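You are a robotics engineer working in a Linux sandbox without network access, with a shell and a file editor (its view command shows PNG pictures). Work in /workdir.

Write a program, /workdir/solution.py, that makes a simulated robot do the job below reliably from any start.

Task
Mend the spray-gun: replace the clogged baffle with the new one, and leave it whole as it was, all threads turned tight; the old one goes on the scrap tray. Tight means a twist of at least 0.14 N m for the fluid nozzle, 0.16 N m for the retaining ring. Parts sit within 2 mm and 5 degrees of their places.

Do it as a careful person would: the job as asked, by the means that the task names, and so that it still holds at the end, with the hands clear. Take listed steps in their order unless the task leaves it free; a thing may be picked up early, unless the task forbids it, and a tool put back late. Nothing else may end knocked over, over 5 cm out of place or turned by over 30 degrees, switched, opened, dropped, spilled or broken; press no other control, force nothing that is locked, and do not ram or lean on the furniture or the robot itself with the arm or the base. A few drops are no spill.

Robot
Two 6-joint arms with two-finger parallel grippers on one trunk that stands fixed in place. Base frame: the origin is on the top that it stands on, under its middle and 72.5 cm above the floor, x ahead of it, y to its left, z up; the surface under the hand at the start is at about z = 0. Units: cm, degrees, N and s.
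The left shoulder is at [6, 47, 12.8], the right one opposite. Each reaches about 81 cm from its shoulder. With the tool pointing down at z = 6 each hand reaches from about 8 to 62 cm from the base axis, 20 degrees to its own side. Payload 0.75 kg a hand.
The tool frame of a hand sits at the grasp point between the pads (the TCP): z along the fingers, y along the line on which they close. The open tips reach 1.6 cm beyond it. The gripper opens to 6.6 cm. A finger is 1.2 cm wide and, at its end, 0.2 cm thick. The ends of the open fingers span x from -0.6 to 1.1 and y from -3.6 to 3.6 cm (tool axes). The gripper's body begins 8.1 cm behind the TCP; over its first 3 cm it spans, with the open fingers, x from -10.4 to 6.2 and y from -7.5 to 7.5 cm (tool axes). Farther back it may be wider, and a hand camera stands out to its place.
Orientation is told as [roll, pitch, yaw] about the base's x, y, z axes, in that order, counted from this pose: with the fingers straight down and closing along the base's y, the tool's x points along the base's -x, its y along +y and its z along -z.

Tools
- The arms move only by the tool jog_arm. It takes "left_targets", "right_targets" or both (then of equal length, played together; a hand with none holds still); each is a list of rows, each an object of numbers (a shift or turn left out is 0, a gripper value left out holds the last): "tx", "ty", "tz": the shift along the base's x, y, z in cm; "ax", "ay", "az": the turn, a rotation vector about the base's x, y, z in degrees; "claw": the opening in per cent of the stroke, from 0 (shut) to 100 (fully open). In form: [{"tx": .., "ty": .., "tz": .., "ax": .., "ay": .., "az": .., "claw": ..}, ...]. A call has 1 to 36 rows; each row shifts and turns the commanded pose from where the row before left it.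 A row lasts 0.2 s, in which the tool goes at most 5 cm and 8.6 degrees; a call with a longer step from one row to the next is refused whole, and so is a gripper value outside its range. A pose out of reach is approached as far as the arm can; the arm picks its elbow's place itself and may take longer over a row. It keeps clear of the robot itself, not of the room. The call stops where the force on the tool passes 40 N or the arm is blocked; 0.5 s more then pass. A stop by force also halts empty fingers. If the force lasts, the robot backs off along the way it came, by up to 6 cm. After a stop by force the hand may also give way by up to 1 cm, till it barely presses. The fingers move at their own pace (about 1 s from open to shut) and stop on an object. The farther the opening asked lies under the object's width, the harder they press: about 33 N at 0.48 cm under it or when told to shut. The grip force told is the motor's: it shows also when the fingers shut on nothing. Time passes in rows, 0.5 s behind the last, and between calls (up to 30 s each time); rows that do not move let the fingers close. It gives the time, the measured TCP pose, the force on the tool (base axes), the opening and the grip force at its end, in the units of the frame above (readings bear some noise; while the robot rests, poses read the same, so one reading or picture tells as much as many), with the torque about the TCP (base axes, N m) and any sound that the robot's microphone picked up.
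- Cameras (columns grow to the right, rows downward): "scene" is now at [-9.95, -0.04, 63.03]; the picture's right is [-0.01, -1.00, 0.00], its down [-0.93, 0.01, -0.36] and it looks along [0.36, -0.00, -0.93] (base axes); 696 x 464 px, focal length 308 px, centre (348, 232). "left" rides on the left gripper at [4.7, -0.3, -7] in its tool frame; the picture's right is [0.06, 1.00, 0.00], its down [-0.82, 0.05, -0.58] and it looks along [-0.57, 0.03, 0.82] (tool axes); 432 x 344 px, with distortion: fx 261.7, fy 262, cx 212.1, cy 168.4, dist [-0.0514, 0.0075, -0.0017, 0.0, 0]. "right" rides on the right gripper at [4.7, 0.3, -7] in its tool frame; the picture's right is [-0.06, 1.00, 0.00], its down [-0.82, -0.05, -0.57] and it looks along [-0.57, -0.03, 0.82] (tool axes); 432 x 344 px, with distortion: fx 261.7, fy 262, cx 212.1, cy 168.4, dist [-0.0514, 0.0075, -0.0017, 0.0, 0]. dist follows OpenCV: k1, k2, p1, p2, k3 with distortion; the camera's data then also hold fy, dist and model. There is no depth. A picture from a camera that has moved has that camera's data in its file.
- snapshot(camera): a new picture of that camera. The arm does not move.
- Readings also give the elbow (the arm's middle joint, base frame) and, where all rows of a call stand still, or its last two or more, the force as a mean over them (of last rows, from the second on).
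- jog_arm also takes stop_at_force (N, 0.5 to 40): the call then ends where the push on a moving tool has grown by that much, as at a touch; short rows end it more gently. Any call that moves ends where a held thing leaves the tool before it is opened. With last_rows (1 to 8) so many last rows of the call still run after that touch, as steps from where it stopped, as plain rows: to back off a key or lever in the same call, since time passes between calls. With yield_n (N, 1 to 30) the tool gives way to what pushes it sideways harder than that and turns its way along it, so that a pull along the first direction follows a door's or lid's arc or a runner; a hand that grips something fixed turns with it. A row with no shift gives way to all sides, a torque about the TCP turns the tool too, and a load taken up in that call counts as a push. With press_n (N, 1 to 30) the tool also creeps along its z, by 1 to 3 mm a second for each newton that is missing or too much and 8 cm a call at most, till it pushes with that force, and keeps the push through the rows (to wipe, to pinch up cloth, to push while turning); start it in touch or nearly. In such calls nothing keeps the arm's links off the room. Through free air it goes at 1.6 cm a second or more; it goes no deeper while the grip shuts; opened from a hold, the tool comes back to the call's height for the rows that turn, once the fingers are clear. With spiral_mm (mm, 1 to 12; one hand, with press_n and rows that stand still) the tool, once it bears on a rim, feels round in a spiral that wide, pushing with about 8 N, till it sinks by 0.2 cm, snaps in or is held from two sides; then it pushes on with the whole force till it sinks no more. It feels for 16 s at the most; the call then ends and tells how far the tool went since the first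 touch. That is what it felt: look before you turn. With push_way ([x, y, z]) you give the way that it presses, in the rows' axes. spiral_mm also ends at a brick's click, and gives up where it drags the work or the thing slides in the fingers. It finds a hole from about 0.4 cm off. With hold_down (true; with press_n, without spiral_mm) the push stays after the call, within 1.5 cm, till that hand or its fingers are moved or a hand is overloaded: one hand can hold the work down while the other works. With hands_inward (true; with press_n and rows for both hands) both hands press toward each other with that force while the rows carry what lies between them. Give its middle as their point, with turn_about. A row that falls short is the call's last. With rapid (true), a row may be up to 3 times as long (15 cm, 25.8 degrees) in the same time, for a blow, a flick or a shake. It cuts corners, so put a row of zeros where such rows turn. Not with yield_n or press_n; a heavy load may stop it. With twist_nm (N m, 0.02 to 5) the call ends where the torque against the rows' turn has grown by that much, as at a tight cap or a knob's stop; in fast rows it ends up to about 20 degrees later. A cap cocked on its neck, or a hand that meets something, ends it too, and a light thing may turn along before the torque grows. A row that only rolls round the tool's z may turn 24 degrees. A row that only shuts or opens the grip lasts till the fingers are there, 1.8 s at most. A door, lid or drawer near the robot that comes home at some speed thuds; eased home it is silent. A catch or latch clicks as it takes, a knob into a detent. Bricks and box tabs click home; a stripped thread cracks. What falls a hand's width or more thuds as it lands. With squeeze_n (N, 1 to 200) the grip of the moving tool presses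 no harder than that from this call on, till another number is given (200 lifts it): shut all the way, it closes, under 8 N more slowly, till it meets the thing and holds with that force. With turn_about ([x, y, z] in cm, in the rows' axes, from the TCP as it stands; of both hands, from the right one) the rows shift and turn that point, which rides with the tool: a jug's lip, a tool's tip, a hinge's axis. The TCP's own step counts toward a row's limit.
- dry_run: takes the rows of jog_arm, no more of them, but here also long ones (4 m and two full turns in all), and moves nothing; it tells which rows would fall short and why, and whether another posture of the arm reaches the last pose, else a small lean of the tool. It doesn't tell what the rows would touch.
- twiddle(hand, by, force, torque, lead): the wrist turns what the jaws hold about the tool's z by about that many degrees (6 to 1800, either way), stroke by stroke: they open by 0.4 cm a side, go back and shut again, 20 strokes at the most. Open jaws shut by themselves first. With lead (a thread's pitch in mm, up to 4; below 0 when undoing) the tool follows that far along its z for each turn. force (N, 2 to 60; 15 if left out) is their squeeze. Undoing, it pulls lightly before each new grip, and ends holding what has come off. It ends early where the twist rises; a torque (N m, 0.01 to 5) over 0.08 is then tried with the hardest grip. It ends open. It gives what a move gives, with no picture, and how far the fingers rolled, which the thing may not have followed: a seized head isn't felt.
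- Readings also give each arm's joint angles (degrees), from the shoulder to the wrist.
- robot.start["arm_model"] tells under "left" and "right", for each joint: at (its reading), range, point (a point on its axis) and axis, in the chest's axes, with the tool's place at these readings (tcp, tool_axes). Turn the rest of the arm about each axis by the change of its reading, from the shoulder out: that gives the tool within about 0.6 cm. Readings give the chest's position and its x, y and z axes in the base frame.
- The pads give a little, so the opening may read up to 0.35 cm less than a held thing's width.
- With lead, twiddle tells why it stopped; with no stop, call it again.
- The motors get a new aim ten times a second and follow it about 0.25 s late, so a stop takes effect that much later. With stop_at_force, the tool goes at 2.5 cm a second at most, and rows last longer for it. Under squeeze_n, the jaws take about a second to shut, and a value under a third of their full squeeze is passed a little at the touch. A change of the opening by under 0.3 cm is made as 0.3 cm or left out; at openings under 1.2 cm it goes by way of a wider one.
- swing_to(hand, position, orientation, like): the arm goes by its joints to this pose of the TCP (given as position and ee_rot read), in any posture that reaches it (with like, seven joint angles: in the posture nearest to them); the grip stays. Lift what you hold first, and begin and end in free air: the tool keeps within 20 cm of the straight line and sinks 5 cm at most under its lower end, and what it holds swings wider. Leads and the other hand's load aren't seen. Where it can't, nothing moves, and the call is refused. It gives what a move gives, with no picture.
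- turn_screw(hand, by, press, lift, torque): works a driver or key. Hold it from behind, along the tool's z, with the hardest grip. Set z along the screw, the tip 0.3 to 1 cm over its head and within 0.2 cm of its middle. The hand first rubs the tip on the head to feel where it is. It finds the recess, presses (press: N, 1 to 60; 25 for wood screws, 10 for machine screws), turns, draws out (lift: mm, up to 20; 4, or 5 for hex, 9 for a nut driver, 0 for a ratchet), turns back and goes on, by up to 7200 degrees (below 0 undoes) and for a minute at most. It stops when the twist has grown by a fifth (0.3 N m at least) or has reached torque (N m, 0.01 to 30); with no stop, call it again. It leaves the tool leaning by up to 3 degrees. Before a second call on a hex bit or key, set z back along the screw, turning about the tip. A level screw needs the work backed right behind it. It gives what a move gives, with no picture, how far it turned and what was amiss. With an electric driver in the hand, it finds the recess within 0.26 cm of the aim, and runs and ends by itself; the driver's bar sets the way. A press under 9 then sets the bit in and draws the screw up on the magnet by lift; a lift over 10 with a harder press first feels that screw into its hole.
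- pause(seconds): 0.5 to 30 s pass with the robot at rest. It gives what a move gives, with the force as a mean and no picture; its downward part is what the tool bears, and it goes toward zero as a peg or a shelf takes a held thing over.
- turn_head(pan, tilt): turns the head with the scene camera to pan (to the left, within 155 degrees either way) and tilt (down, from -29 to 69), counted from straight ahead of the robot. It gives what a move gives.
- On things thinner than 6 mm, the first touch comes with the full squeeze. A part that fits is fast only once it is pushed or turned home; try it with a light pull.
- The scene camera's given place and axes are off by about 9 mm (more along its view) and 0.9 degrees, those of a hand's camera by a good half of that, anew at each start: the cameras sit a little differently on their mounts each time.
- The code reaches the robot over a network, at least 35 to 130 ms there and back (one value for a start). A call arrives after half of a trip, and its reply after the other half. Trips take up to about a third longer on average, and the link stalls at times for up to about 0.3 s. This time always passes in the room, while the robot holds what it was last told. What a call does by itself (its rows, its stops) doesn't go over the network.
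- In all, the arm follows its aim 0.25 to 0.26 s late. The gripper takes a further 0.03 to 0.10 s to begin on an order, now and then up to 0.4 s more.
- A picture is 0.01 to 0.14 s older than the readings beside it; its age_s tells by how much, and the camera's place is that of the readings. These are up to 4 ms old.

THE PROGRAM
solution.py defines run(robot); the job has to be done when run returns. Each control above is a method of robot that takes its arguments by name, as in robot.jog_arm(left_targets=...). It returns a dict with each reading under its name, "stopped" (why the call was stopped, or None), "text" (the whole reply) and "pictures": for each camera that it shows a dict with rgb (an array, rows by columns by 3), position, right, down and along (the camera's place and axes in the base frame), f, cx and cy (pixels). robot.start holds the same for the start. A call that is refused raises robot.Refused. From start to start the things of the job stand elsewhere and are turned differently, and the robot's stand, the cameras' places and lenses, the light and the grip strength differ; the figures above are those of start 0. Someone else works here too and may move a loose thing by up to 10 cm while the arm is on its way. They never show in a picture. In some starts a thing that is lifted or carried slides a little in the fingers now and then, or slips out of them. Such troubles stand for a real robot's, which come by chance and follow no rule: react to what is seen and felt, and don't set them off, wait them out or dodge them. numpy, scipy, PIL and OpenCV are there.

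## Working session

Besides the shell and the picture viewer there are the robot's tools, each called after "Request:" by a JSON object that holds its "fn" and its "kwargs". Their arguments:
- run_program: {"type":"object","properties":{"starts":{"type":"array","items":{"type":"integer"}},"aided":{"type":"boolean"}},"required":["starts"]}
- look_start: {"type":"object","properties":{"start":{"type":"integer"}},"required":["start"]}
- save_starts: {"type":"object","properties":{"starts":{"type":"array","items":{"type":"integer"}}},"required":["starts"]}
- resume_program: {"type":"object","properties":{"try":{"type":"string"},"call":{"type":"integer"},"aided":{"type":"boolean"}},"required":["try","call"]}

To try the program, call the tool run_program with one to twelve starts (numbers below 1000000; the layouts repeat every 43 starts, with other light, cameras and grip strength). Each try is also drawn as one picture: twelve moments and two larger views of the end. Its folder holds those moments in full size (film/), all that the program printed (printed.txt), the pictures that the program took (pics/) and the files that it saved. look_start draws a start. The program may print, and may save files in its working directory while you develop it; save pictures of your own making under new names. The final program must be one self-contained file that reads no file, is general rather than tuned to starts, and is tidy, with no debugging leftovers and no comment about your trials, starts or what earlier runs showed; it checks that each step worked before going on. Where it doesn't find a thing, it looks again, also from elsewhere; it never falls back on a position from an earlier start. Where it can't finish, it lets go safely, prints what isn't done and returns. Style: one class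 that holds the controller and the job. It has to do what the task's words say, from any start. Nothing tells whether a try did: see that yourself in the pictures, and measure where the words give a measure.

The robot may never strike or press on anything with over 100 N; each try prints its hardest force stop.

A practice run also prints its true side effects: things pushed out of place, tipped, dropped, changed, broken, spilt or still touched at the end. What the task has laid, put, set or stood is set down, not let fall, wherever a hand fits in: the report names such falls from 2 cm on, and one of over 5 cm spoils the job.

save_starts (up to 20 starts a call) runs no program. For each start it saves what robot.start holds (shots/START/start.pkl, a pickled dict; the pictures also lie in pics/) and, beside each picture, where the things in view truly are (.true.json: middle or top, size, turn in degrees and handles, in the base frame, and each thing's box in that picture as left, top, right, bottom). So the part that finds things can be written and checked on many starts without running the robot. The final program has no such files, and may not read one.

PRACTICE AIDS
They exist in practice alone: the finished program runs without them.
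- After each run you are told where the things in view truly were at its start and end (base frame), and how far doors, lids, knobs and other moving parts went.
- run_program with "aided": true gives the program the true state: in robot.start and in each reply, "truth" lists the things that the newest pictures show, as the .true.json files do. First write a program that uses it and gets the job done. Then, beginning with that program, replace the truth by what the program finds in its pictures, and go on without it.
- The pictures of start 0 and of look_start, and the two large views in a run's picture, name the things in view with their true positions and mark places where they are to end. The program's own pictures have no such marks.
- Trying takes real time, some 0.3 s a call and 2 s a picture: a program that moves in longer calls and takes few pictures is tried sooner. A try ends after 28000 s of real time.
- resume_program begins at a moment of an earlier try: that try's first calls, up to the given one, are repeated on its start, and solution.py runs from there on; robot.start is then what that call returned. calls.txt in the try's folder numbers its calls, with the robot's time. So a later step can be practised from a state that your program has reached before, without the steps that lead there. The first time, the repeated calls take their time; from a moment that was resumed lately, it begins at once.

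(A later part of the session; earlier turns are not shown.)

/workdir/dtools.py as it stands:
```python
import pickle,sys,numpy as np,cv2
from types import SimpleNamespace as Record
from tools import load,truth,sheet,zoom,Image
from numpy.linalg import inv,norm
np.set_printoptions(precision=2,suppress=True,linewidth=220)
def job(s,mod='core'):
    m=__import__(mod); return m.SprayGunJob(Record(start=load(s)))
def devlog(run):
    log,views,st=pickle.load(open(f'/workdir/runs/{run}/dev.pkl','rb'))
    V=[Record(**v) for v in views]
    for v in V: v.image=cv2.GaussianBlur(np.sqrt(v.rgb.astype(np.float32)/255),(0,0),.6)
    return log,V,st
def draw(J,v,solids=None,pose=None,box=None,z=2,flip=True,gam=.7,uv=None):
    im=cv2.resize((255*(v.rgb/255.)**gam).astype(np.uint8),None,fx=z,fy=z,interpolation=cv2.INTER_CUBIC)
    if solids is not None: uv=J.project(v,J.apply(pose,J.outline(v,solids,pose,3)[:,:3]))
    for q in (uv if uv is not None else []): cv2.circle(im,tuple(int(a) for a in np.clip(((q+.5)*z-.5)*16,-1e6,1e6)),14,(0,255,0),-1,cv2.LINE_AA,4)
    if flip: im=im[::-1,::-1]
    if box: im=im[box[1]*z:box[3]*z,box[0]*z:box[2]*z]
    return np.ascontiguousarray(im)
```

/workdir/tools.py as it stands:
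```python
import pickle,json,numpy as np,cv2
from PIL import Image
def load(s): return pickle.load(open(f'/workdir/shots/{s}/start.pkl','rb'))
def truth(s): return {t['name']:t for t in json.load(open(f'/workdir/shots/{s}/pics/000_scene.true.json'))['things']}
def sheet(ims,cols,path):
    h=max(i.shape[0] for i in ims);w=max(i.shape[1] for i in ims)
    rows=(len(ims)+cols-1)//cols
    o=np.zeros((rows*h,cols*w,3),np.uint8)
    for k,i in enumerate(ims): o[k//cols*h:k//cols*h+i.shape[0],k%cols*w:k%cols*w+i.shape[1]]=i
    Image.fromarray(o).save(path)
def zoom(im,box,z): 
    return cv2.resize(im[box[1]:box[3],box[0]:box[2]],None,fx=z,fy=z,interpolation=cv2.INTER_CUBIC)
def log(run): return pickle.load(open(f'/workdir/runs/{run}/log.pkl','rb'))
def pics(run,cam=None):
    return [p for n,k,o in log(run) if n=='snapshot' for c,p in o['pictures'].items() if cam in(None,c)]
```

```bash
cd /workdir && head -70 runs/012_start4/log.txt | cut -c1-170
```

```text
(np.float64(0.9877628000306592), array([-0.2 ,  0.36,  0.82, -0.05,  0.04,  0.18])) (np.float64(0.9880439004709373), array([-0.  ,  0.  ,  0.  ,  0.01,  0.01,  0.01]))
0.4819989143799612 [-0.66  0.07  0.14  4.32 -2.18  1.95  1.25  1.45 -0.04 -0.1   0.08  0.5   0.01  0.01 -0.04 -0.21  0.17  0.04]
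0.4457981362302994 [-0.48 -0.09 -0.01  4.12 -2.34  1.96  1.19  1.49 -0.08 -0.23  0.26  0.75  0.   -0.01 -0.06 -0.15  0.54  0.03]
0.5421524645278583 [-0.65 -0.1   0.12  3.89 -2.81  0.72  0.98  1.54 -0.04 -0.2   0.37  1.72  0.   -0.03 -0.   -0.27  0.62 -0.09]
0.4638437301145541 [-0.35 -0.86  0.78  3.57 -2.47  2.11  1.12  1.02 -0.06 -0.34  0.37  0.68 -0.04 -0.05  0.08 -0.27  0.76  0.03]
0.5040546268186507 [-0.36 -0.85  0.79  3.63 -2.48  2.31  1.2   1.03 -0.08 -0.37  0.38  0.45  0.02 -0.04  0.02 -0.33  0.77  0.01]
0.4603703345795594 [-0.32 -0.87  0.79  3.65 -2.52  2.41  1.2   1.04 -0.07 -0.38  0.42  0.37  0.02 -0.04  0.04 -0.32  0.91 -0.02]
lag [ 0.08 -0.27 -0.55 -0.21  0.27 -0.03  0.   -0.78 -0.37 -0.06 -0.27  0.08  0.12  0.94  0.24  0.15  0.22  0.17]
   ! 22 jog_arm {'stopped': 'stopped in row 6 (left hand): the force on the tool passed its limit at 44 N (the readings are from after the stop); the commanded pose is no
   ! 24 jog_arm {'stopped': 'stopped in row 1 (left hand): the force on the tool passed its limit at 56 N (the readings are from after the stop); the commanded pose is no
   ! 25 jog_arm {'stopped': 'stopped in row 1 (left hand): the force on the tool passed its limit at 45 N (the readings are from after the stop); the commanded pose is no
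   ! 26 jog_arm {'stopped': 'stopped in row 1 (left hand): the force on the tool passed its limit at 48 N (the readings are from after the stop); the commanded pose is no
   ! 27 jog_arm {'stopped': 'stopped in row 1 (left hand): the force on the tool passed its limit at 41 N (the readings are from after the stop); the commanded pose is no
   ! 28 jog_arm {'stopped': 'stopped in row 1 (left hand): the force on the tool passed its limit at 46 N (the readings are from after the stop); the commanded pose is no
   ! 29 jog_arm {'stopped': 'stopped in row 1 (left hand): the force on the tool passed its limit at 44 N (the readings are from after the stop); the commanded pose is no
   ! 30 jog_arm {'stopped': 'stopped in row 1 (left hand): the force on the tool passed its limit at 50 N (the readings are from after the stop); the commanded pose is no
   ! 31 jog_arm {'stopped': 'stopped in row 1 (left hand): the force on the tool passed its limit at 43 N (the readings are from after the stop); the commanded pose is no
   ! 32 jog_arm {'stopped': 'stopped in row 1 (left hand): the force on the tool passed its limit at 45 N (the readings are from after the stop); the commanded pose is no
   ! 33 jog_arm {'stopped': 'stopped in row 1 (left hand): the force on the tool passed its limit at 51 N (the readings are from after the stop); the commanded pose is no
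   ! 34 jog_arm {'stopped': 'stopped in row 1 (left hand): the force on the tool passed its limit at 45 N (the readings are from after the stop); the commanded pose is no
34 ready t 44.8 p [-0.03 -0.17 15.99] zax [ 1.9 -3.6] yaw -99.1 F [0.0, -1.4, 0.5] Tz 0.02 gap 6.01 0.0
35 grip t 50.3 p [ 0.76 -0.01 16.06] zax [ 3.07 -3.6 ] yaw -99.5 F [5.6, -0.9, -1.1] Tz -0.19 gap 3.68 33.7
   ! 36 jog_arm {'stopped': 'stopped in row 17 (left hand): the force on the tool passed its limit at 43 N (the readings are from after the stop); the commanded pose is n
36 turned t 54.2 p [ 1.99  0.56 16.37] zax [ 4.31 -1.24] yaw 10.9 F [0.1, -0.5, -3.6] Tz 0.05 gap 3.49 33.0
       retaining ring [22.0, 9.0, 12.8] yaw 24.0 tilt 0 [10.9, 14.7]
51 ready t 69.0 p [ 0.56  0.24 13.25] zax [0.4  0.86] yaw -99.5 F [28.1, -11.0, -12.6] Tz -0.12 gap 6.34 11.7
   ! 52 jog_arm {'stopped': 'stopped in row 1 (left hand): the force on the tool passed its limit at 40 N (the readings are from after the stop); the commanded pose is no
52 grip t 69.8 p [ 0.95  0.18 13.29] zax [1.1  0.58] yaw -99.8 F [0.3, 0.5, -1.0] Tz -0.07 gap 5.95 0.1
53 turned t 75.3 p [-0.7  -1.26 14.04] zax [-0.23 -1.43] yaw 76.3 F [5.9, -14.4, -5.8] Tz -0.68 gap 6.15 6.7
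       retaining ring [22.0, 9.0, 12.8] yaw 89.0 tilt 0 [10.9, 14.8]
   ! 56 jog_arm {'stopped': 'stopped in row 21 (left hand): the force on the tool passed its limit at 60 N (the readings are from after the stop); the commanded pose is n
   ! 57 jog_arm {'stopped': 'stopped in row 5 (left hand): the force on the tool passed its limit at 63 N (the readings are from after the stop); the commanded pose is no
   ! 58 jog_arm {'stopped': 'stopped in row 4 (left hand): the force on the tool passed its limit at 63 N (the readings are from after the stop); the commanded pose is no
   ! 59 jog_arm {'stopped': 'stopped in row 4 (left hand): the force on the tool passed its limit at 49 N (the readings are from after the stop); the commanded pose is no
   ! 60 jog_arm {'stopped': 'stopped in row 4 (left hand): the force on the tool passed its limit at 65 N (the readings are from after the stop); the commanded pose is no
   ! 61 jog_arm {'stopped': 'stopped in row 3 (left hand): the force on the tool passed its limit at 49 N (the readings are from after the stop); the commanded pose is no
   ! 62 jog_arm {'stopped': 'stopped in row 3 (left hand): the force on the tool passed its limit at 48 N (the readings are from after the stop); the commanded pose is no
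   ! 63 jog_arm {'stopped': 'stopped in row 3 (left hand): the force on the tool passed its limit at 62 N (the readings are from after the stop); the commanded pose is no
   ! 64 jog_arm {'stopped': 'stopped in row 3 (left hand): the force on the tool passed its limit at 57 N (the readings are from after the stop); the commanded pose is no
   ! 65 jog_arm {'stopped': 'stopped in row 3 (left hand): the force on the tool passed its limit at 54 N (the readings are from after the stop); the commanded pose is no
   ! 66 jog_arm {'stopped': 'stopped in row 3 (left hand): the force on the tool passed its limit at 63 N (the readings are from after the stop); the commanded pose is no
   ! 67 jog_arm {'stopped': 'stopped in row 3 (left hand): the force on the tool passed its limit at 49 N (the readings are from after the stop); the commanded pose is no
   ! 68 jog_arm {'stopped': 'stopped in row 3 (left hand): the force on the tool passed its limit at 62 N (the readings are from after the stop); the commanded pose is no
68 ready t 94.8 p [-4.29  2.61 14.34] zax [-2.67  5.34] yaw -81.1 F [-3.7, -0.2, -0.1] Tz 0.02 gap 6.2 0.0
69 grip t 96.3 p [-3.84  2.81 14.38] zax [-2.38  5.67] yaw -80.5 F [-0.1, 1.8, -0.5] Tz 0.0 gap 0.0 25.6
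70 turned t 101.9 p [-1.28 -1.05 14.52] zax [-1.23 -1.88] yaw 78.7 F [-8.6, -3.5, 3.7] Tz -0.08 gap 0.0 25.5
       retaining ring [22.0, 9.0, 12.8] yaw 88.0 tilt 0 [10.9, 14.8]
85 ready t 119.4 p [ 0.45 -0.01 13.72] zax [ 0.96 -0.41] yaw -99.9 F [22.3, -8.9, -1.0] Tz -0.21 gap 6.29 10.6
86 grip t 121.0 p [ 1.29  0.05 13.73] zax [ 2.04 -0.89] yaw -100.1 F [30.4, -12.8, -0.1] Tz -0.3 gap 4.63 32.9
87 turned t 126.4 p [ 1.45  1.13 13.71] zax [1.52 2.12] yaw 81.9 F [24.7, 13.3, -1.6] Tz -0.02 gap 4.61 31.8
       retaining ring [22.0, 9.0, 12.9] yaw -144.0 tilt 0 [11.0, 14.8]
   ! 90 jog_arm {'stopped': 'stopped in row 21 (left hand): the arm was blocked (hand on something outside); the commanded pose is now the measured one', 'stopped in row 
   ! 93 jog_arm {'stopped': 'stopped in row 1 (left hand): the force on the tool passed its limit at 43 N (the readings are from after the stop); the commanded pose is no
   ! 94 jog_arm {'stopped': 'stopped in row 2 (left hand): the force on the tool passed its limit at 42 N (the readings are from after the stop); the commanded pose is no
102 ready t 144.1 p [ 0.58  0.18 13.68] zax [ 0.81 -0.05] yaw -99.5 F [20.0, -10.7, -0.6] Tz -0.09 gap 6.29 8.4
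103 grip t 145.6 p [ 1.35  0.21 13.68] zax [ 1.98 -0.4 ] yaw -99.4 F [28.0, -13.7, 0.6] Tz -0.1 gap 4.77 32.9
   ! 104 jog_arm {'stopped': 'stopped in row 21 (left hand): the held thing left the tool; the commanded pose is now the measured one', 'stopped in row 21 (left hand)': '
104 turned t 150.8 p [-2.12 -0.16 13.93] zax [0.45 3.83] yaw 53.8 F [0.3, 1.6, -0.6] Tz 0.02 gap 0.0 25.6
       retaining ring [22.0, 9.0, 13.1] yaw 145.0 tilt 0 [11.1, 15.0]
119 ready t 167.1 p [ 0.49  0.1  13.88] zax [0.53 0.12] yaw -99.4 F [20.7, -2.7, 6.0] Tz -0.15 gap 6.31 9.9
120 grip t 168.8 p [ 1.3   0.11 13.85] zax [ 1.59 -0.33] yaw -99.4 F [27.4, 0.6, 2.9] Tz -0.27 gap 4.69 32.7
121 turned t 174.2 p [ 1.44  1.14 13.61] zax [2.1 1.6] yaw 82.9 F [19.7, 20.7, 5.1] Tz -0.02 gap 4.63 30.9
       retaining ring [22.0, 9.0, 13.1] yaw -83.0 tilt 0 [11.2, 15.1]
123   pull t 175.0 p [ 1.44  1.13 13.59] zax [2.18 1.71] yaw 83.2 F [17.4, 27.2, 13.2] Tz 0.13 gap 4.63 30.7
124   pull t 175.7 p [ 1.43  1.13 13.6 ] zax [2.21 1.91] yaw 83.2 F [16.9, 26.9, 10.4] Tz 0.12 gap 4.63 30.7
125   pull t 176.5 p [ 1.43  1.12 13.59] zax [2.17 2.32] yaw 83.2 F [19.2, 22.1, 1.2] Tz 0.05 gap 4.63 31.0
       retaining ring [22.0, 9.0, 13.1] yaw -84.0 tilt 0 [11.2, 15.1]
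   ! 127 jog_arm {'stopped': 'stopped in row 6 (left hand): the force on the tool passed its limit at 46 N (the readings are from after the stop); the commanded pose is n
   ! 128 jog_arm {'stopped': 'stopped in row 3 (left hand): the force on the tool passed its limit at 49 N (the readings are from after the stop); the commanded pose is n
       retaining ring [22.0, 9.0, 13.1] yaw -82.0 tilt 0 [11.2, 15.1]
```

```bash
cd /workdir && sed -n '8,175p' runs/012_start6/log.txt | cut -c1-150
```

```text
lag [-0.04 -0.07 -0.33 -0.15  0.15 -0.02  0.05 -0.86 -0.38 -0.06 -0.25  0.02  0.12  0.83  0.23  0.14  0.21  0.17]
23 ready t 33.5 p [-0.   -0.01 13.22] zax [ 0.28 -0.54] yaw -100.4 F [2.9, -3.9, 2.1] Tz 0.02 gap 6.02 0.0
24 grip t 35.0 p [-0.08 -0.04 13.18] zax [ 0.18 -0.53] yaw -100.3 F [3.3, -3.5, 5.1] Tz -0.08 gap 4.58 33.3
25 turned t 40.4 p [-0.11 -0.12 13.27] zax [0.27 0.06] yaw 79.6 F [1.6, -3.0, -2.1] Tz -0.02 gap 4.58 33.0
       retaining ring [27.0, 4.0, 12.8] yaw 90.0 tilt 0 [10.9, 14.8]
29 ready t 48.2 p [-0.   -0.12 13.33] zax [ 0.31 -0.35] yaw -100.3 F [2.8, -5.3, 2.2] Tz -0.01 gap 5.98 0.1
30 grip t 49.9 p [-0.1  -0.15 13.28] zax [ 0.19 -0.43] yaw -100.4 F [0.0, -3.7, 0.3] Tz 0.03 gap 4.54 32.3
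31 turned t 55.3 p [-0.07  0.01 13.36] zax [0.06 0.11] yaw 79.3 F [0.3, -1.7, 1.5] Tz -0.06 gap 4.54 33.1
       retaining ring [27.0, 4.0, 12.9] yaw -88.0 tilt 0 [11.0, 14.9]
36 ready t 63.9 p [-0.01  0.1  13.5 ] zax [-0.24  0.75] yaw -100.3 F [-2.8, 7.2, -2.7] Tz -0.02 gap 5.95 0.0
37 grip t 65.4 p [-0.04  0.08 13.51] zax [-0.24  0.74] yaw -100.3 F [-3.4, 6.4, 0.2] Tz -0.01 gap 4.54 33.1
38 turned t 70.8 p [-0.14 -0.2  13.61] zax [-0.19 -0.26] yaw 79.4 F [2.6, -5.8, 0.2] Tz -0.07 gap 4.54 33.1
       retaining ring [27.0, 4.0, 13.0] yaw 92.0 tilt 0 [11.1, 15.0]
41 ready t 77.8 p [ 0.08  0.07 13.6 ] zax [0.21 0.26] yaw -99.8 F [1.8, -2.8, -1.3] Tz 0.02 gap 6.05 0.1
42 grip t 79.5 p [-0.07  0.01 13.61] zax [-0.03  0.11] yaw -100.3 F [-0.1, -2.0, 0.1] Tz 0.01 gap 4.54 33.1
43 turned t 85.0 p [-0.1  -0.12 13.7 ] zax [ 0.01 -0.29] yaw 79.3 F [1.2, -3.2, 0.0] Tz -0.05 gap 4.54 32.8
       retaining ring [27.0, 4.0, 13.1] yaw -87.0 tilt 0 [11.2, 15.1]
49 ready t 94.5 p [-0.03  0.09 13.65] zax [-0.04  0.71] yaw -100.1 F [-2.3, 5.9, -2.7] Tz -0.04 gap 6.05 0.0
50 grip t 96.2 p [-0.07  0.05 13.74] zax [-0.14  0.72] yaw -100.1 F [-2.0, 3.1, 0.7] Tz 0.0 gap 4.54 33.2
51 turned t 101.7 p [-0.13 -0.19 13.85] zax [-0.07 -0.29] yaw 79.8 F [3.3, -5.8, -0.3] Tz -0.05 gap 4.54 33.1
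       retaining ring [27.0, 4.0, 13.2] yaw 94.0 tilt 0 [11.3, 15.2]
56 ready t 110.3 p [-0.02 -0.07 13.86] zax [ 0.23 -0.23] yaw -100.2 F [2.8, -5.8, 1.1] Tz 0.03 gap 6.05 0.1
57 grip t 112.0 p [-0.09 -0.02 13.88] zax [ 0.05 -0.11] yaw -100.2 F [1.5, -5.6, -0.6] Tz 0.03 gap 4.54 32.5
58 turned t 117.4 p [-0.13 -0.08 13.96] zax [-0.17 -0.16] yaw 79.4 F [-1.8, -0.3, 0.7] Tz -0.03 gap 4.54 32.4
       retaining ring [27.0, 4.0, 13.3] yaw -86.0 tilt 0 [11.4, 15.3]
60   pull t 118.4 p [-0.11 -0.04 14.18] zax [-0.24 -0.07] yaw 80.0 F [-2.3, 2.7, -4.2] Tz 0.0 gap 4.54 32.3
61   pull t 119.1 p [-0.    0.04 14.45] zax [-0.11  0.12] yaw 80.1 F [-2.2, 3.4, -4.6] Tz 0.01 gap 4.54 33.0
62   pull t 119.9 p [-0.09  0.09 14.59] zax [-0.29  0.35] yaw 79.8 F [-0.6, 2.9, -4.3] Tz 0.0 gap 4.54 32.9
       retaining ring [27.0, 4.2, 14.0] yaw -86.0 tilt 1 [12.0, 15.9]
       retaining ring [27.1, 3.8, 21.2] yaw 104.0 tilt 0 [19.2, 23.1]
70   lower 2.85 t 135.3 p [-7.01 20.96  2.82] zax [-0.22 -0.28] yaw -90.1 F [1.5, -1.2, 2.8] Tz -0.02 gap 4.54 32.1
71   lower 2.65 t 136.0 p [-7.02 20.92  2.66] zax [-0.23 -0.18] yaw -90.1 F [1.1, -1.1, 1.9] Tz 0.01 gap 4.54 32.6
72   lower 2.45 t 136.8 p [-7.   20.92  2.52] zax [-0.24 -0.19] yaw -90.1 F [1.2, -0.8, 11.1] Tz 0.04 gap 4.54 33.1
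73   lower 2.25 t 137.6 p [-7.   20.91  2.48] zax [-0.13 -0.39] yaw -90.1 F [-0.8, 1.6, 22.7] Tz 0.02 gap 4.54 33.1
74   lower 2.05 t 138.4 p [-7.   20.91  2.48] zax [-0.03 -0.38] yaw -90.1 F [-2.1, 3.8, 27.1] Tz -0.04 gap 4.54 33.0
       retaining ring [20.6, 25.3, 1.9] yaw 104.0 tilt 0 [0.0, 3.9]
       retaining ring [20.6, 25.3, 1.9] yaw 104.0 tilt 0 [0.0, 3.9]
89 ready t 149.9 p [-0.07  0.04 16.23] zax [-0.18  0.64] yaw -90.2 F [2.6, -4.1, -0.7] Tz -0.04 gap 4.61 0.1
91 take t 151.7 p [-0.1   0.05 16.27] zax [-0.18  0.64] yaw -90.2 F [0.6, -0.5, 1.0] Tz 0.01 gap 2.88 33.0
       air cap [27.0, 4.1, 15.3] yaw -89.0 tilt 0 [13.8, 16.8]
93 lift t 154.6 p [-0.2   0.2  19.46] zax [-0.27  0.43] yaw -90.0 F [-2.4, 5.0, -4.0] Tz -0.01 gap 2.88 33.1
       air cap [26.9, 4.2, 20.9] yaw -88.0 tilt 1 [19.4, 22.4]
100   lower 2.89 t 161.4 p [-6.91 14.    2.95] zax [ 0.12 -0.01] yaw -89.8 F [0.8, -0.9, 2.3] Tz -0.05 gap 2.88 33.6
101   lower 2.69 t 162.2 p [-6.93 14.01  2.71] zax [0.1  0.08] yaw -89.9 F [0.7, -1.8, 3.6] Tz 0.03 gap 2.88 32.7
102   lower 2.49 t 163.0 p [-6.92 14.01  2.53] zax [ 0.1  -0.02] yaw -89.9 F [1.0, -1.1, 2.6] Tz -0.02 gap 2.88 33.3
103   lower 2.29 t 163.8 p [-6.92 14.    2.39] zax [ 0.09 -0.02] yaw -89.9 F [-0.1, 0.5, 8.1] Tz -0.02 gap 2.88 33.1
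104   lower 2.09 t 164.5 p [-6.92 13.99  2.36] zax [ 0.19 -0.12] yaw -89.9 F [0.7, 1.6, 17.5] Tz 0.04 gap 2.88 33.3
105   lower 1.89 t 165.3 p [-6.9  13.96  2.34] zax [ 0.19 -0.22] yaw -89.9 F [-2.1, 2.4, 21.4] Tz -0.02 gap 2.88 33.2
       air cap [20.6, 18.4, 1.5] yaw -88.0 tilt 0 [0.0, 3.0]
       air cap [20.6, 18.4, 1.5] yaw -88.0 tilt 0 [0.0, 3.0]
124 ready t 181.0 p [ 0.04  0.02 15.82] zax [-0.16 -0.16] yaw -100.1 F [2.6, -8.2, 2.3] Tz -0.04 gap 3.39 0.2
125 grip t 182.0 p [-0.07  0.05 15.71] zax [-0.16 -0.15] yaw -100.5 F [2.7, -5.9, 5.5] Tz -0.07 gap 2.02 32.9
126 turned t 187.4 p [-0.15 -0.19 15.81] zax [-0.01 -0.58] yaw 79.5 F [2.7, -6.5, 0.5] Tz -0.06 gap 1.95 32.8
       fluid nozzle [27.0, 4.0, 14.9] yaw 97.0 tilt 0 [13.9, 16.0]
130 ready t 195.2 p [-0.05  0.12 15.71] zax [-0.1   0.23] yaw -100.2 F [-0.1, 0.1, -1.3] Tz -0.02 gap 3.36 0.2
131 grip t 196.2 p [-0.01  0.16 15.72] zax [0.01 0.31] yaw -100.1 F [0.6, -1.2, -0.5] Tz -0.04 gap 1.95 33.1
132 turned t 201.6 p [-0.16 -0.28 15.77] zax [-0.11 -0.57] yaw 79.6 F [4.3, -10.2, -0.2] Tz -0.07 gap 1.95 33.2
       fluid nozzle [27.0, 4.0, 15.0] yaw -81.0 tilt 0 [13.9, 16.0]
135 ready t 208.8 p [ 0.11 -0.02 15.94] zax [ 0.17 -0.01] yaw -100.0 F [0.0, -0.5, 1.3] Tz 0.04 gap 3.46 0.0
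136 grip t 210.0 p [-0.12 -0.15 15.78] zax [-0.05 -0.18] yaw -100.2 F [0.8, -5.8, 8.9] Tz -0.04 gap 1.92 33.1
137 turned t 215.4 p [-0.07  0.05 15.85] zax [-0.43 -0.03] yaw 80.0 F [-1.2, 1.1, -1.8] Tz -0.04 gap 1.92 32.8
       fluid nozzle [27.0, 4.0, 15.1] yaw 103.0 tilt 0 [14.0, 16.1]
139   pull t 216.2 p [-0.08  0.05 15.85] zax [-0.43 -0.04] yaw 80.3 F [-0.2, 1.9, -10.1] Tz -0.01 gap 1.92 33.1
140   pull t 217.0 p [-0.08  0.05 15.86] zax [-0.41  0.06] yaw 80.2 F [-0.9, 4.3, -18.7] Tz 0.07 gap 1.92 33.3
145 ready t 226.4 p [-0.05  0.07 15.91] zax [0.23 0.39] yaw -100.4 F [-2.3, 5.8, -3.1] Tz 0.0 gap 3.42 0.1
146 grip t 227.7 p [-0.09  0.06 15.92] zax [0.13 0.4 ] yaw -100.4 F [-3.2, 4.5, -0.5] Tz 0.01 gap 1.92 33.0
147 turned t 233.1 p [-0.11 -0.12 15.99] zax [-0.45 -0.71] yaw 79.4 F [3.3, -9.3, 6.7] Tz -0.08 gap 1.92 33.4
       fluid nozzle [27.0, 4.0, 15.1] yaw -78.0 tilt 0 [14.1, 16.2]
149   pull t 233.9 p [-0.12 -0.12 16.  ] zax [-0.22 -0.66] yaw 79.8 F [-0.8, 2.5, 0.3] Tz -0.03 gap 1.92 32.7
150   pull t 234.7 p [-0.12 -0.13 16.  ] zax [-0.27 -0.35] yaw 79.9 F [-2.9, 4.4, -3.5] Tz 0.01 gap 1.92 33.1
151   pull t 235.4 p [-0.11 -0.12 16.01] zax [-0.36 -0.24] yaw 79.9 F [-0.6, -3.0, -14.7] Tz -0.01 gap 1.92 33.0
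155 ready t 244.0 p [-0.03  0.06 15.9 ] zax [-0.01  0.12] yaw -100.2 F [-3.6, 7.2, -2.5] Tz -0.01 gap 3.42 0.0
156 grip t 245.2 p [-0.09  0.06 15.89] zax [-0.11  0.14] yaw -100.3 F [-2.6, 5.3, -0.7] Tz -0.01 gap 1.92 33.5
157 turned t 250.6 p [-0.09 -0.17 15.98] zax [-0.18 -0.36] yaw 79.8 F [-0.3, -2.7, -0.9] Tz -0.03 gap 1.92 32.9
       fluid nozzle [27.0, 4.0, 15.2] yaw 103.0 tilt 0 [14.2, 16.3]
159   pull t 251.4 p [-0.08 -0.17 15.98] zax [-0.4  -0.54] yaw 80.0 F [-1.8, -0.9, -9.0] Tz 0.0 gap 1.92 33.2
160   pull t 252.2 p [-0.09 -0.1  16.09] zax [-0.37 -0.34] yaw 80.0 F [-2.4, 2.5, -19.9] Tz 0.04 gap 1.95 32.8
164 ready t 260.9 p [-0.01 -0.08 16.19] zax [ 0.15 -0.21] yaw -100.1 F [-1.8, 3.2, -3.3] Tz -0.01 gap 3.42 0.1
165 grip t 262.1 p [-0.1 -0.1 16.2] zax [ 0.27 -0.02] yaw -100.4 F [-4.0, 6.8, -1.9] Tz 0.01 gap 1.95 33.1
166 turned t 267.5 p [-0.06 -0.03 16.25] zax [-0.51 -0.39] yaw 79.3 F [0.0, -2.9, 6.8] Tz -0.04 gap 1.95 32.7
       fluid nozzle [27.0, 4.0, 15.3] yaw -78.0 tilt 0 [14.2, 16.4]
168   pull t 268.4 p [-0.03  0.02 16.38] zax [-0.4  -0.42] yaw 79.8 F [-4.5, 8.5, -0.6] Tz -0.02 gap 1.95 32.9
169   pull t 269.1 p [ 0.   -0.02 16.72] zax [-0.3  -0.43] yaw 79.7 F [-4.0, 7.3, -4.0] Tz 0.01 gap 1.95 33.1
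170   pull t 269.9 p [ 0.   -0.02 16.93] zax [-0.28 -0.34] yaw 79.7 F [-5.4, 8.5, -4.6] Tz 0.01 gap 1.95 32.8
       fluid nozzle [27.1, 4.0, 16.0] yaw -77.0 tilt 0 [14.9, 17.0]
       fluid nozzle [27.3, 3.8, 21.0] yaw 113.0 tilt 1 [19.9, 22.1]
180   lower 2.40 t 286.6 p [ 0.04 25.96  2.45] zax [ 0.11 -0.02] yaw -90.0 F [1.4, -0.6, 3.1] Tz -0.01 gap 1.95 32.5
181   lower 2.20 t 287.4 p [-0.03 26.01  2.19] zax [-0.01 -0.04] yaw -90.2 F [1.2, -0.9, 3.0] Tz 0.02 gap 1.95 32.4
182   lower 2.00 t 288.2 p [-0.05 26.01  2.02] zax [-0.12  0.05] yaw -90.3 F [0.9, -0.5, 4.3] Tz 0.0 gap 1.95 33.0
183   lower 1.80 t 289.0 p [-0.02 26.02  1.95] zax [-0.12  0.05] yaw -90.2 F [-2.1, -1.4, 11.5] Tz 0.0 gap 1.95 33.2
184   lower 1.60 t 289.7 p [-0.02 26.02  1.93] zax [-0.02  0.05] yaw -90.2 F [-5.7, 3.5, 22.3] Tz 0.01 gap 1.95 32.5
185   lower 1.40 t 290.5 p [ 0.07 25.97  1.82] zax [ 0.18 -0.15] yaw -90.2 F [-5.5, 3.7, 22.5] Tz -0.03 gap 1.95 32.2
       fluid nozzle [27.8, 30.2, 1.1] yaw 113.0 tilt 0 [0.0, 2.1]
       fluid nozzle [27.8, 30.2, 1.1] yaw 113.0 tilt 0 [0.0, 2.1]
208 ready t 314.6 p [-0.02 -0.03 14.83] zax [ 0.15 -0.26] yaw -90.0 F [-1.9, 4.1, -2.7] Tz -0.02 gap 4.58 0.1
210 take t 315.8 p [-0.05 -0.06 14.94] zax [ 0.24 -0.16] yaw -90.1 F [-3.4, 4.2, -0.5] Tz 0.04 gap 2.98 32.7
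       seal ring [27.1, 4.0, 13.5] yaw -89.0 tilt 0 [13.1, 13.9]
212 lift t 318.5 p [-0.01 -0.07 18.27] zax [ 0.05 -0.05] yaw -90.1 F [-4.6, 7.8, -3.2] Tz 0.02 gap 2.98 33.3
       seal ring [27.2, 4.0, 20.6] yaw -89.0 tilt 0 [20.1, 21.0]
220   lower 2.26 t 326.2 p [ 0.09 20.05  2.25] zax [ 0.08 -0.14] yaw -90.0 F [-0.1, -1.9, 3.3] Tz 0.0 gap 2.98 33.0
221   lower 2.06 t 327.0 p [ 0.08 20.09  2.04] zax [-0.03  0.05] yaw -90.0 F [0.9, -1.4, 2.8] Tz -0.01 gap 2.98 33.2
222   lower 1.86 t 327.8 p [ 0.09 20.09  1.87] zax [-0.04  0.04] yaw -90.0 F [1.0, -0.6, 3.2] Tz 0.0 gap 2.98 33.2
223   lower 1.66 t 328.6 p [ 0.1  20.06  1.78] zax [-0.04 -0.06] yaw -90.0 F [-1.6, 0.8, 8.6] Tz -0.03 gap 2.98 32.3
224   lower 1.46 t 329.3 p [ 0.12 20.04  1.77] zax [ 0.06 -0.06] yaw -90.1 F [-3.1, 0.8, 15.2] Tz -0.05 gap 2.98 33.1
225   lower 1.26 t 330.1 p [ 0.22 19.96  1.77] zax [ 0.27 -0.35] yaw -90.1 F [-1.8, 1.1, 19.7] Tz -0.03 gap 2.98 33.4
       seal ring [27.8, 24.2, 0.4] yaw -89.0 tilt 0 [0.0, 0.8]
       seal ring [27.9, 24.2, 0.4] yaw -89.0 tilt 0 [0.0, 0.8]
245 ready t 352.0 p [-0.01  0.06 13.69] zax [0.02 0.13] yaw -90.1 F [4.7, -9.0, 1.0] Tz -0.02 gap 4.86 0.0
247 take t 353.0 p [-0.09  0.09 13.71] zax [-0.18  0.03] yaw -90.1 F [3.1, -6.6, -0.5] Tz 0.02 gap 3.26 33.0
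       clogged baffle [27.0, 4.0, 12.5] yaw -90.0 tilt 0 [11.9, 13.1]
249 lift t 355.6 p [-0.07  0.11 17.07] zax [-0.16  0.04] yaw -90.0 F [-0.8, 3.2, -4.5] Tz -0.02 gap 3.26 32.7
       clogged baffle [26.9, 4.0, 20.8] yaw -90.0 tilt 0 [20.2, 21.4]
257   lower 2.43 t 363.9 p [-8.02 27.06  2.33] zax [-0.25  0.14] yaw -89.9 F [-2.9, 2.1, 2.3] Tz 0.01 gap 3.26 33.1
258   lower 2.23 t 364.7 p [-7.9  26.95  2.22] zax [ 0.15 -0.05] yaw -89.8 F [1.3, 0.9, 3.0] Tz -0.01 gap 3.26 33.1
259   lower 2.03 t 365.7 p [-8.02 26.85  1.89] zax [-0.07  0.12] yaw -89.9 F [-1.0, -0.7, 2.0] Tz 0.0 gap 3.26 33.4
260   lower 1.83 t 366.5 p [-7.97 26.8   1.91] zax [ 0.04 -0.08] yaw -89.9 F [2.7, -4.7, -1.7] Tz -0.04 gap 3.26 32.7
261   lower 1.63 t 367.2 p [-7.9  26.85  1.8 ] zax [0.23 0.03] yaw -90.1 F [-0.1, -0.4, 14.2] Tz -0.02 gap 3.26 33.1
262   lower 1.43 t 368.0 p [-7.9  26.86  1.79] zax [ 0.02 -0.08] yaw -90.0 F [-4.8, 2.5, 21.3] Tz -0.11 gap 3.26 33.0
       clogged baffle [19.9, 31.2, 0.6] yaw -90.0 tilt 0 [0.0, 1.2]
       clogged baffle [19.9, 31.3, 0.6] yaw -90.0 tilt 0 [0.0, 1.2]
STRIPPED 281 {'retaining ring': array([-7.  , 20.91,  2.48]), 'air cap': array([-6.9 , 13.96,  2.34]), 'fluid nozzle': array([ 0.07, 25.97,  1.82]), '
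       new baffle [26.8, 19.7, 0.6] yaw 67.0 tilt 0 [0.0, 1.2]
  truth rel -0.1999999999999993 15.7 T [-0.2 15.7  1.9]
289 fetch t 403.8 p [-0.28 15.69  1.87] zax [-0.36  0.25] yaw -90.1 F [0.7, -2.8, -3.3] Tz 0.0 gap 0.0 25.7
       new baffle [31.7, 13.5, 0.6] yaw 64.0 tilt 0 [0.0, 1.2]
       new baffle [31.7, 13.5, 0.6] yaw 64.0 tilt 0 [0.0, 1.2]
300 hover t 414.0 p [ 0.02  0.   17.11] zax [-0.45 -0.17] yaw -89.9 F [-0.1, -1.1, -1.5] Tz 0.01 gap 0.0 25.6
301   lower 16.86 t 414.9 p [-0.01  0.1  16.76] zax [-0.26  0.04] yaw -90.0 F [5.2, -10.3, 2.2] Tz -0.05 gap 0.0 25.7
302   lower 16.61 t 415.7 p [-0.04  0.   16.56] zax [0.14 0.05] yaw -90.1 F [2.5, -1.9, 8.8] Tz -0.01 gap 0.0 25.5
303   lower 16.36 t 416.4 p [-0.04  0.   16.56] zax [ 0.15 -0.05] yaw -90.1 F [2.0, -6.1, 12.8] Tz 0.02 gap 0.0 26.1
304   lower 16.11 t 417.3 p [-0.05  0.01 16.56] zax [ 0.25 -0.15] yaw -90.1 F [0.5, -3.2, 15.2] Tz -0.01 gap 0.0 25.7
305   lower 15.86 t 418.3 p [-0.05  0.02 16.56] zax [ 0.27 -0.65] yaw -90.0 F [1.5, -3.1, 16.8] Tz 0.01 gap 0.0 26.2
       new baffle [31.7, 13.5, 0.6] yaw 64.0 tilt 0 [0.0, 1.2]
       new baffle [31.7, 13.5, 0.6] yaw 64.0 tilt 0 [0.0, 1.2]
       seal ring [27.9, 24.2, 0.4] yaw -89.0 tilt 0 [0.0, 0.8]
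  truth rel 0.8999999999999986 20.2 T [ 0.22 19.96  1.77]
319 fetch t 430.0 p [ 0.1  19.96  1.78] zax [-0.04 -0.36] yaw -90.2 F [0.7, 0.9, 1.9] Tz -0.01 gap 2.98 32.9
       seal ring [27.1, 4.0, 20.1] yaw -88.0 tilt 1 [19.6, 20.5]
       seal ring [27.1, 4.1, 15.6] yaw -89.0 tilt 0 [15.2, 16.1]
331 hover t 441.2 p [ 0.02 -0.03 17.12] zax [ 0.25 -0.15] yaw -90.0 F [1.9, -2.8, -1.2] Tz -0.02 gap 2.98 33.0
332   lower 16.87 t 442.1 p [ 0.09  0.06 17.05] zax [ 0.04 -0.05] yaw -90.0 F [-1.4, 1.0, 0.6] Tz 0.04 gap 2.98 33.3
333   lower 16.62 t 442.8 p [ 0.07  0.15 16.7 ] zax [-0.07  0.15] yaw -90.0 F [1.7, -2.9, 3.4] Tz 0.02 gap 2.98 32.6
334   lower 16.37 t 443.6 p [ 0.06  0.15 16.57] zax [-0.06  0.04] yaw -90.0 F [3.5, -5.0, 13.1] Tz -0.06 gap 2.98 33.6
335   lower 16.12 t 444.4 p [ 0.06  0.15 16.58] zax [ 0.15 -0.25] yaw -90.0 F [3.5, -6.1, 14.0] Tz 0.04 gap 2.98 32.8
       seal ring [27.2, 4.2, 15.1] yaw -89.0 tilt 0 [14.7, 15.5]
   ! 337 jog_arm {'heard': 'thud'}
       seal ring [35.1, 9.6, 0.5] yaw 170.0 tilt 178 [0.0, 0.9]
       fluid nozzle [27.8, 30.2, 1.1] yaw 113.0 tilt 0 [0.0, 2.1]
  truth rel 0.8000000000000007 26.2 T [ 0.07 25.97  1.82]
348 fetch t 455.2 p [-0.22 25.91  1.73] zax [-0.22 -0.28] yaw -90.2 F [-4.4, -1.3, 13.5] Tz 0.05 gap 1.92 32.5
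       fluid nozzle [27.5, 4.2, 21.0] yaw 113.0 tilt 1 [20.0, 22.1]
       fluid nozzle [27.5, 4.2, 21.0] yaw 113.0 tilt 1 [20.0, 22.1]
363 hover t 468.8 p [ 0.02 -0.01 17.13] zax [ 0.06 -0.45] yaw -89.9 F [1.9, -4.2, -0.1] Tz 0.02 gap 1.92 33.8
364   lower 16.88 t 469.7 p [-0.03  0.19 16.8 ] zax [0.04 0.14] yaw -89.9 F [2.0, -3.4, 2.2] Tz 0.01 gap 1.92 33.0
365   lower 16.63 t 470.5 p [-0.    0.04 16.74] zax [ 0.06 -0.26] yaw -90.0 F [-2.1, 6.0, -0.9] Tz -0.04 gap 1.92 32.9
366   lower 16.38 t 471.2 p [ 0.05 -0.03 16.52] zax [ 0.16 -0.45] yaw -90.0 F [1.5, -1.8, 3.7] Tz 0.01 gap 1.92 32.5
367   lower 16.13 t 472.0 p [-0.02 -0.06 16.39] zax [ 0.17 -0.55] yaw -90.0 F [0.0, -0.9, 5.8] Tz -0.02 gap 1.92 33.3
368   lower 15.88 t 472.8 p [-0.1  -0.12 16.08] zax [ 0.06 -0.56] yaw -90.1 F [2.1, -3.8, 10.2] Tz -0.01 gap 1.92 32.7
369   lower 15.63 t 473.6 p [-0.1  -0.12 16.08] zax [ 0.17 -0.56] yaw -90.0 F [-0.3, -2.1, 10.8] Tz -0.06 gap 1.92 33.2
370   lower 15.38 t 474.4 p [-0.1  -0.13 16.07] zax [ 0.28 -0.85] yaw -90.1 F [2.0, -7.0, 15.5] Tz -0.06 gap 1.92 33.3
       fluid nozzle [27.5, 4.2, 21.0] yaw 113.0 tilt 1 [20.0, 22.1]
   ! 372 jog_arm {'stopped': 'stopped in row 23 (left hand): the held thing left the tool; the commanded pose is now the measured one', 'stopped in ro
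372 back t 479.8 p [-1.68 -0.27 16.09] zax [-1.64  0.78] yaw 2.1 F [-0.8, 1.0, 0.3] Tz 0.03 gap 0.0 17.9
       fluid nozzle [27.0, 4.0, 15.3] yaw 115.0 tilt 0 [14.2, 16.3]
374 screw t 483.2 p [-1.73 -0.57 15.98] zax [-0.36  0.34] yaw 33.6 F [-6.6, -4.2, 0.0] Tz 0.02 gap 0.0 18.5
375 screw t 485.0 p [-1.71 -0.76 16.03] zax [-0.92 -0.67] yaw -11.3 F [-7.7, -4.3, 2.0] Tz 0.12 gap 0.0 18.6
376 screw t 486.8 p [-1.51 -0.51 16.23] zax [-1.74 -0.65] yaw -56.0 F [-8.9, 2.9, -0.3] Tz 0.04 gap 0.0 17.7
377 screw t 488.6 p [-1.45 -0.23 16.55] zax [-2.27 -0.14] yaw -100.9 F [-11.1, 9.2, -2.3] Tz 0.07 gap 0.0 17.9
```

```bash
cd /workdir && sed -n '176,200p' runs/012_start6/log.txt | cut -c1-150; python -c "
from dtools import *
J=job(6)
log,V,st=devlog('012_start6')
print([(i,v.n) for i,v in enumerate(V)])
print(log[371][2]['text'][-900:])
ix=[i for i,v in enumerate(V) if v.n in (195,197,199,202,209,211,213,216,232,234,236,246,248,250,270,272,274,276,278,330,336,338,346,347,349,351,362,371,373)]
print(ix)
sheet([draw(J,V[i],z=1) for i in ix[:20]],5,'tmp/a.png')
"
```

```text
       fluid nozzle [27.1, 4.0, 15.4] yaw 145.0 tilt 7 [14.2, 16.6]
   ! 379 jog_arm {'heard': 'thud'}
385 screw t 500.9 p [ 0.05  0.1  15.96] zax [-0.42 -0.91] yaw 36.7 F [-3.1, 5.4, -0.5] Tz 0.34 gap 0.93 32.6
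386 screw t 502.6 p [ 0.4  -0.07 15.97] zax [-0.06 -1.42] yaw -8.6 F [3.3, -6.1, -0.4] Tz 0.33 gap 0.93 33.0
387 screw t 504.4 p [ 0.06 -0.21 15.98] zax [-0.75 -1.15] yaw -53.7 F [0.5, -1.4, 0.1] Tz 0.37 gap 0.93 33.2
388 screw t 506.2 p [-0.1   0.02 15.97] zax [-0.85 -0.31] yaw -99.1 F [2.6, -5.5, 7.2] Tz 0.25 gap 0.93 33.2
       fluid nozzle [35.9, -0.9, 1.0] yaw -74.0 tilt 90 [-0.4, 2.5]
394 screw t 517.5 p [-0.19 -0.11 16.06] zax [-0.41 -0.29] yaw 36.7 F [-6.7, 11.3, 0.0] Tz 0.34 gap 0.93 33.0
395 screw t 519.2 p [-0.54  0.   16.05] zax [-1.42 -0.03] yaw -9.5 F [-8.4, 8.6, 2.8] Tz 0.08 gap 0.83 33.6
   ! 396 jog_arm {'stopped': 'stopped in row 6 (left hand): the held thing left the tool; the commanded pose is now the measured one', 'stopped in row
396 screw t 521.8 p [-0.44  0.62 16.06] zax [-1.84  1.27] yaw -54.9 F [-0.4, 0.3, -0.4] Tz -0.02 gap 0.0 24.2
397 screw t 523.6 p [-0.25  0.76 16.07] zax [-1.17  0.43] yaw -99.0 F [-5.6, 14.9, 1.9] Tz 0.05 gap 0.0 24.0
       fluid nozzle [35.9, -0.9, 1.0] yaw -74.0 tilt 90 [-0.4, 2.5]
   ! 399 jog_arm {'stopped': 'stopped in row 1 (left hand): the force on the tool passed its limit at 49 N (the readings are from after the stop); the
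406 screw t 537.6 p [-0.04  0.02 15.95] zax [ 0.36 -0.45] yaw 36.8 F [0.0, -2.1, -4.0] Tz 0.38 gap 0.93 32.8
407 screw t 539.5 p [ 0.05 -0.03 15.93] zax [ 0.82 -1.04] yaw -8.4 F [1.9, -6.1, 9.3] Tz 0.24 gap 0.93 32.9
408 screw t 541.2 p [ 0.05 -0.25 15.92] zax [ 1.06 -1.95] yaw -53.1 F [1.7, -7.1, 6.1] Tz 0.37 gap 0.93 32.8
409 screw t 543.0 p [-0.13 -0.28 15.89] zax [ 0.24 -2.48] yaw -98.7 F [-0.7, -1.2, 3.2] Tz 0.28 gap 0.93 33.0
       fluid nozzle [35.9, -0.9, 1.0] yaw -74.0 tilt 90 [-0.4, 2.5]
415 screw t 554.1 p [-0.33 -0.23 15.74] zax [ 0.17 -0.21] yaw 36.4 F [-5.5, 6.2, 2.4] Tz 0.35 gap 0.93 33.1
416 screw t 555.8 p [-0.72  0.02 15.75] zax [ 0.02 -0.06] yaw -8.9 F [-6.5, 6.2, 11.7] Tz 0.16 gap 0.64 32.7
   ! 417 jog_arm {'stopped': 'stopped in row 6 (left hand): the held thing left the tool; the commanded pose is now the measured one', 'stopped in row
417 screw t 558.2 p [-0.55  0.66 15.79] zax [-0.2   1.07] yaw -54.3 F [-0.5, 0.3, 0.5] Tz 0.02 gap 0.0 23.9
418 screw t 560.2 p [-0.2   0.83 15.82] zax [-1.39  0.37] yaw -99.2 F [-14.8, 33.0, -4.4] Tz 0.0 gap 0.0 24.1
       fluid nozzle [35.9, -0.9, 1.0] yaw -74.0 tilt 90 [-0.4, 2.5]
[(0, 3), (1, 4), (2, 7), (3, 9), (4, 12), (5, 15), (6, 18), (7, 20), (8, 26), (9, 32), (10, 39), (11, 44), (12, 52), (13, 59), (14, 63), (15, 66), (16, 68), (17, 75), (18, 78), (19, 80), (20, 82), (21, 85), (22, 90), (23, 92), (24, 94), (25, 96), (26, 98), (27, 106), (28, 109), (29, 111), (30, 113), (31, 127), (32, 133), (33, 138), (34, 148), (35, 158), (36, 167), (37, 171), (38, 174), (39, 176), (40, 186), (41, 189), (42, 191), (43, 193), (44, 196), (45, 198), (46, 200), (47, 203), (48, 209), (49, 211), (50, 213), (51, 215), (52, 217), (53, 226), (54, 229), (55, 231), (56, 233), (57, 236), (58, 238), (59, 240), (60, 243), (61, 246), (62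, 248), (63, 250), (64, 252), (65, 254), (66, 263), (67, 266), (68, 268), (69, 270), (70, 273), (71, 275), (72, 277), (73, 280), (74, 283), (75, 288), (76, 290), (77, 292), (78, 300), (79, 306), (80, 308), (81, 310), (82, 312), (83, 318), (84, 320), (85, 322), (86, 331), (87, 336), (88, 338), (89, 340), (90, 342), (91, 347), (92, 349), (93, 351), (94, 363), (95, 371), (96, 373), (97, 378), (98, 389), (99, 398), (100, 410), (101, 419), (102, 439), (103, 451)]
time_s: 479.8
left_position: [25.32, 4.02, 16.06]
left_ee_rot: [-0.3, 3.9, 3.6]
left_ft_force: [-0.8, 1.0, 0.3]
left_torque: [0.03, 0.04, 0.03]
left_finger_gap: 0.0
left_grasp_force: 17.9
left_joint angles: [64.2, 23.9, 0.0, 69.6, 3.8, 87.8, 67.6]
left_elbow: [13.6, 31.2, 37.8]
right_position: [31.27, -41.12, 30.87]
right_ee_rot: [0.7, -0.3, 0.1]
right_ft_force: [-0.9, 0.1, -0.4]
right_torque: [0.0, -0.02, -0.05]
right_finger_gap: 6.59
right_grasp_force: 0.0
right_joint angles: [12.6, -17.3, 0.0, 92.5, 0.6, 104.3, 12.6]
right_elbow: [2.91, -47.71, 43.2]
left joints allow a turn about the tool's z of: [240.0, -100.0]
chest position: [-0.02, 0.0, 12.8]
chest axes: [[1.0, 0.0, 0.0], [0.0, 1.0, 0.0], [0.0, 0.0, 1.0]]
head pan, tilt: [-16.4, 68.8]
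stopped in row 23 (left hand): the held thing left the tool; the commanded pose is now the measured one
[48, 49, 50, 57, 61, 62, 63, 69, 87, 88, 91, 92, 93, 95, 96]
```

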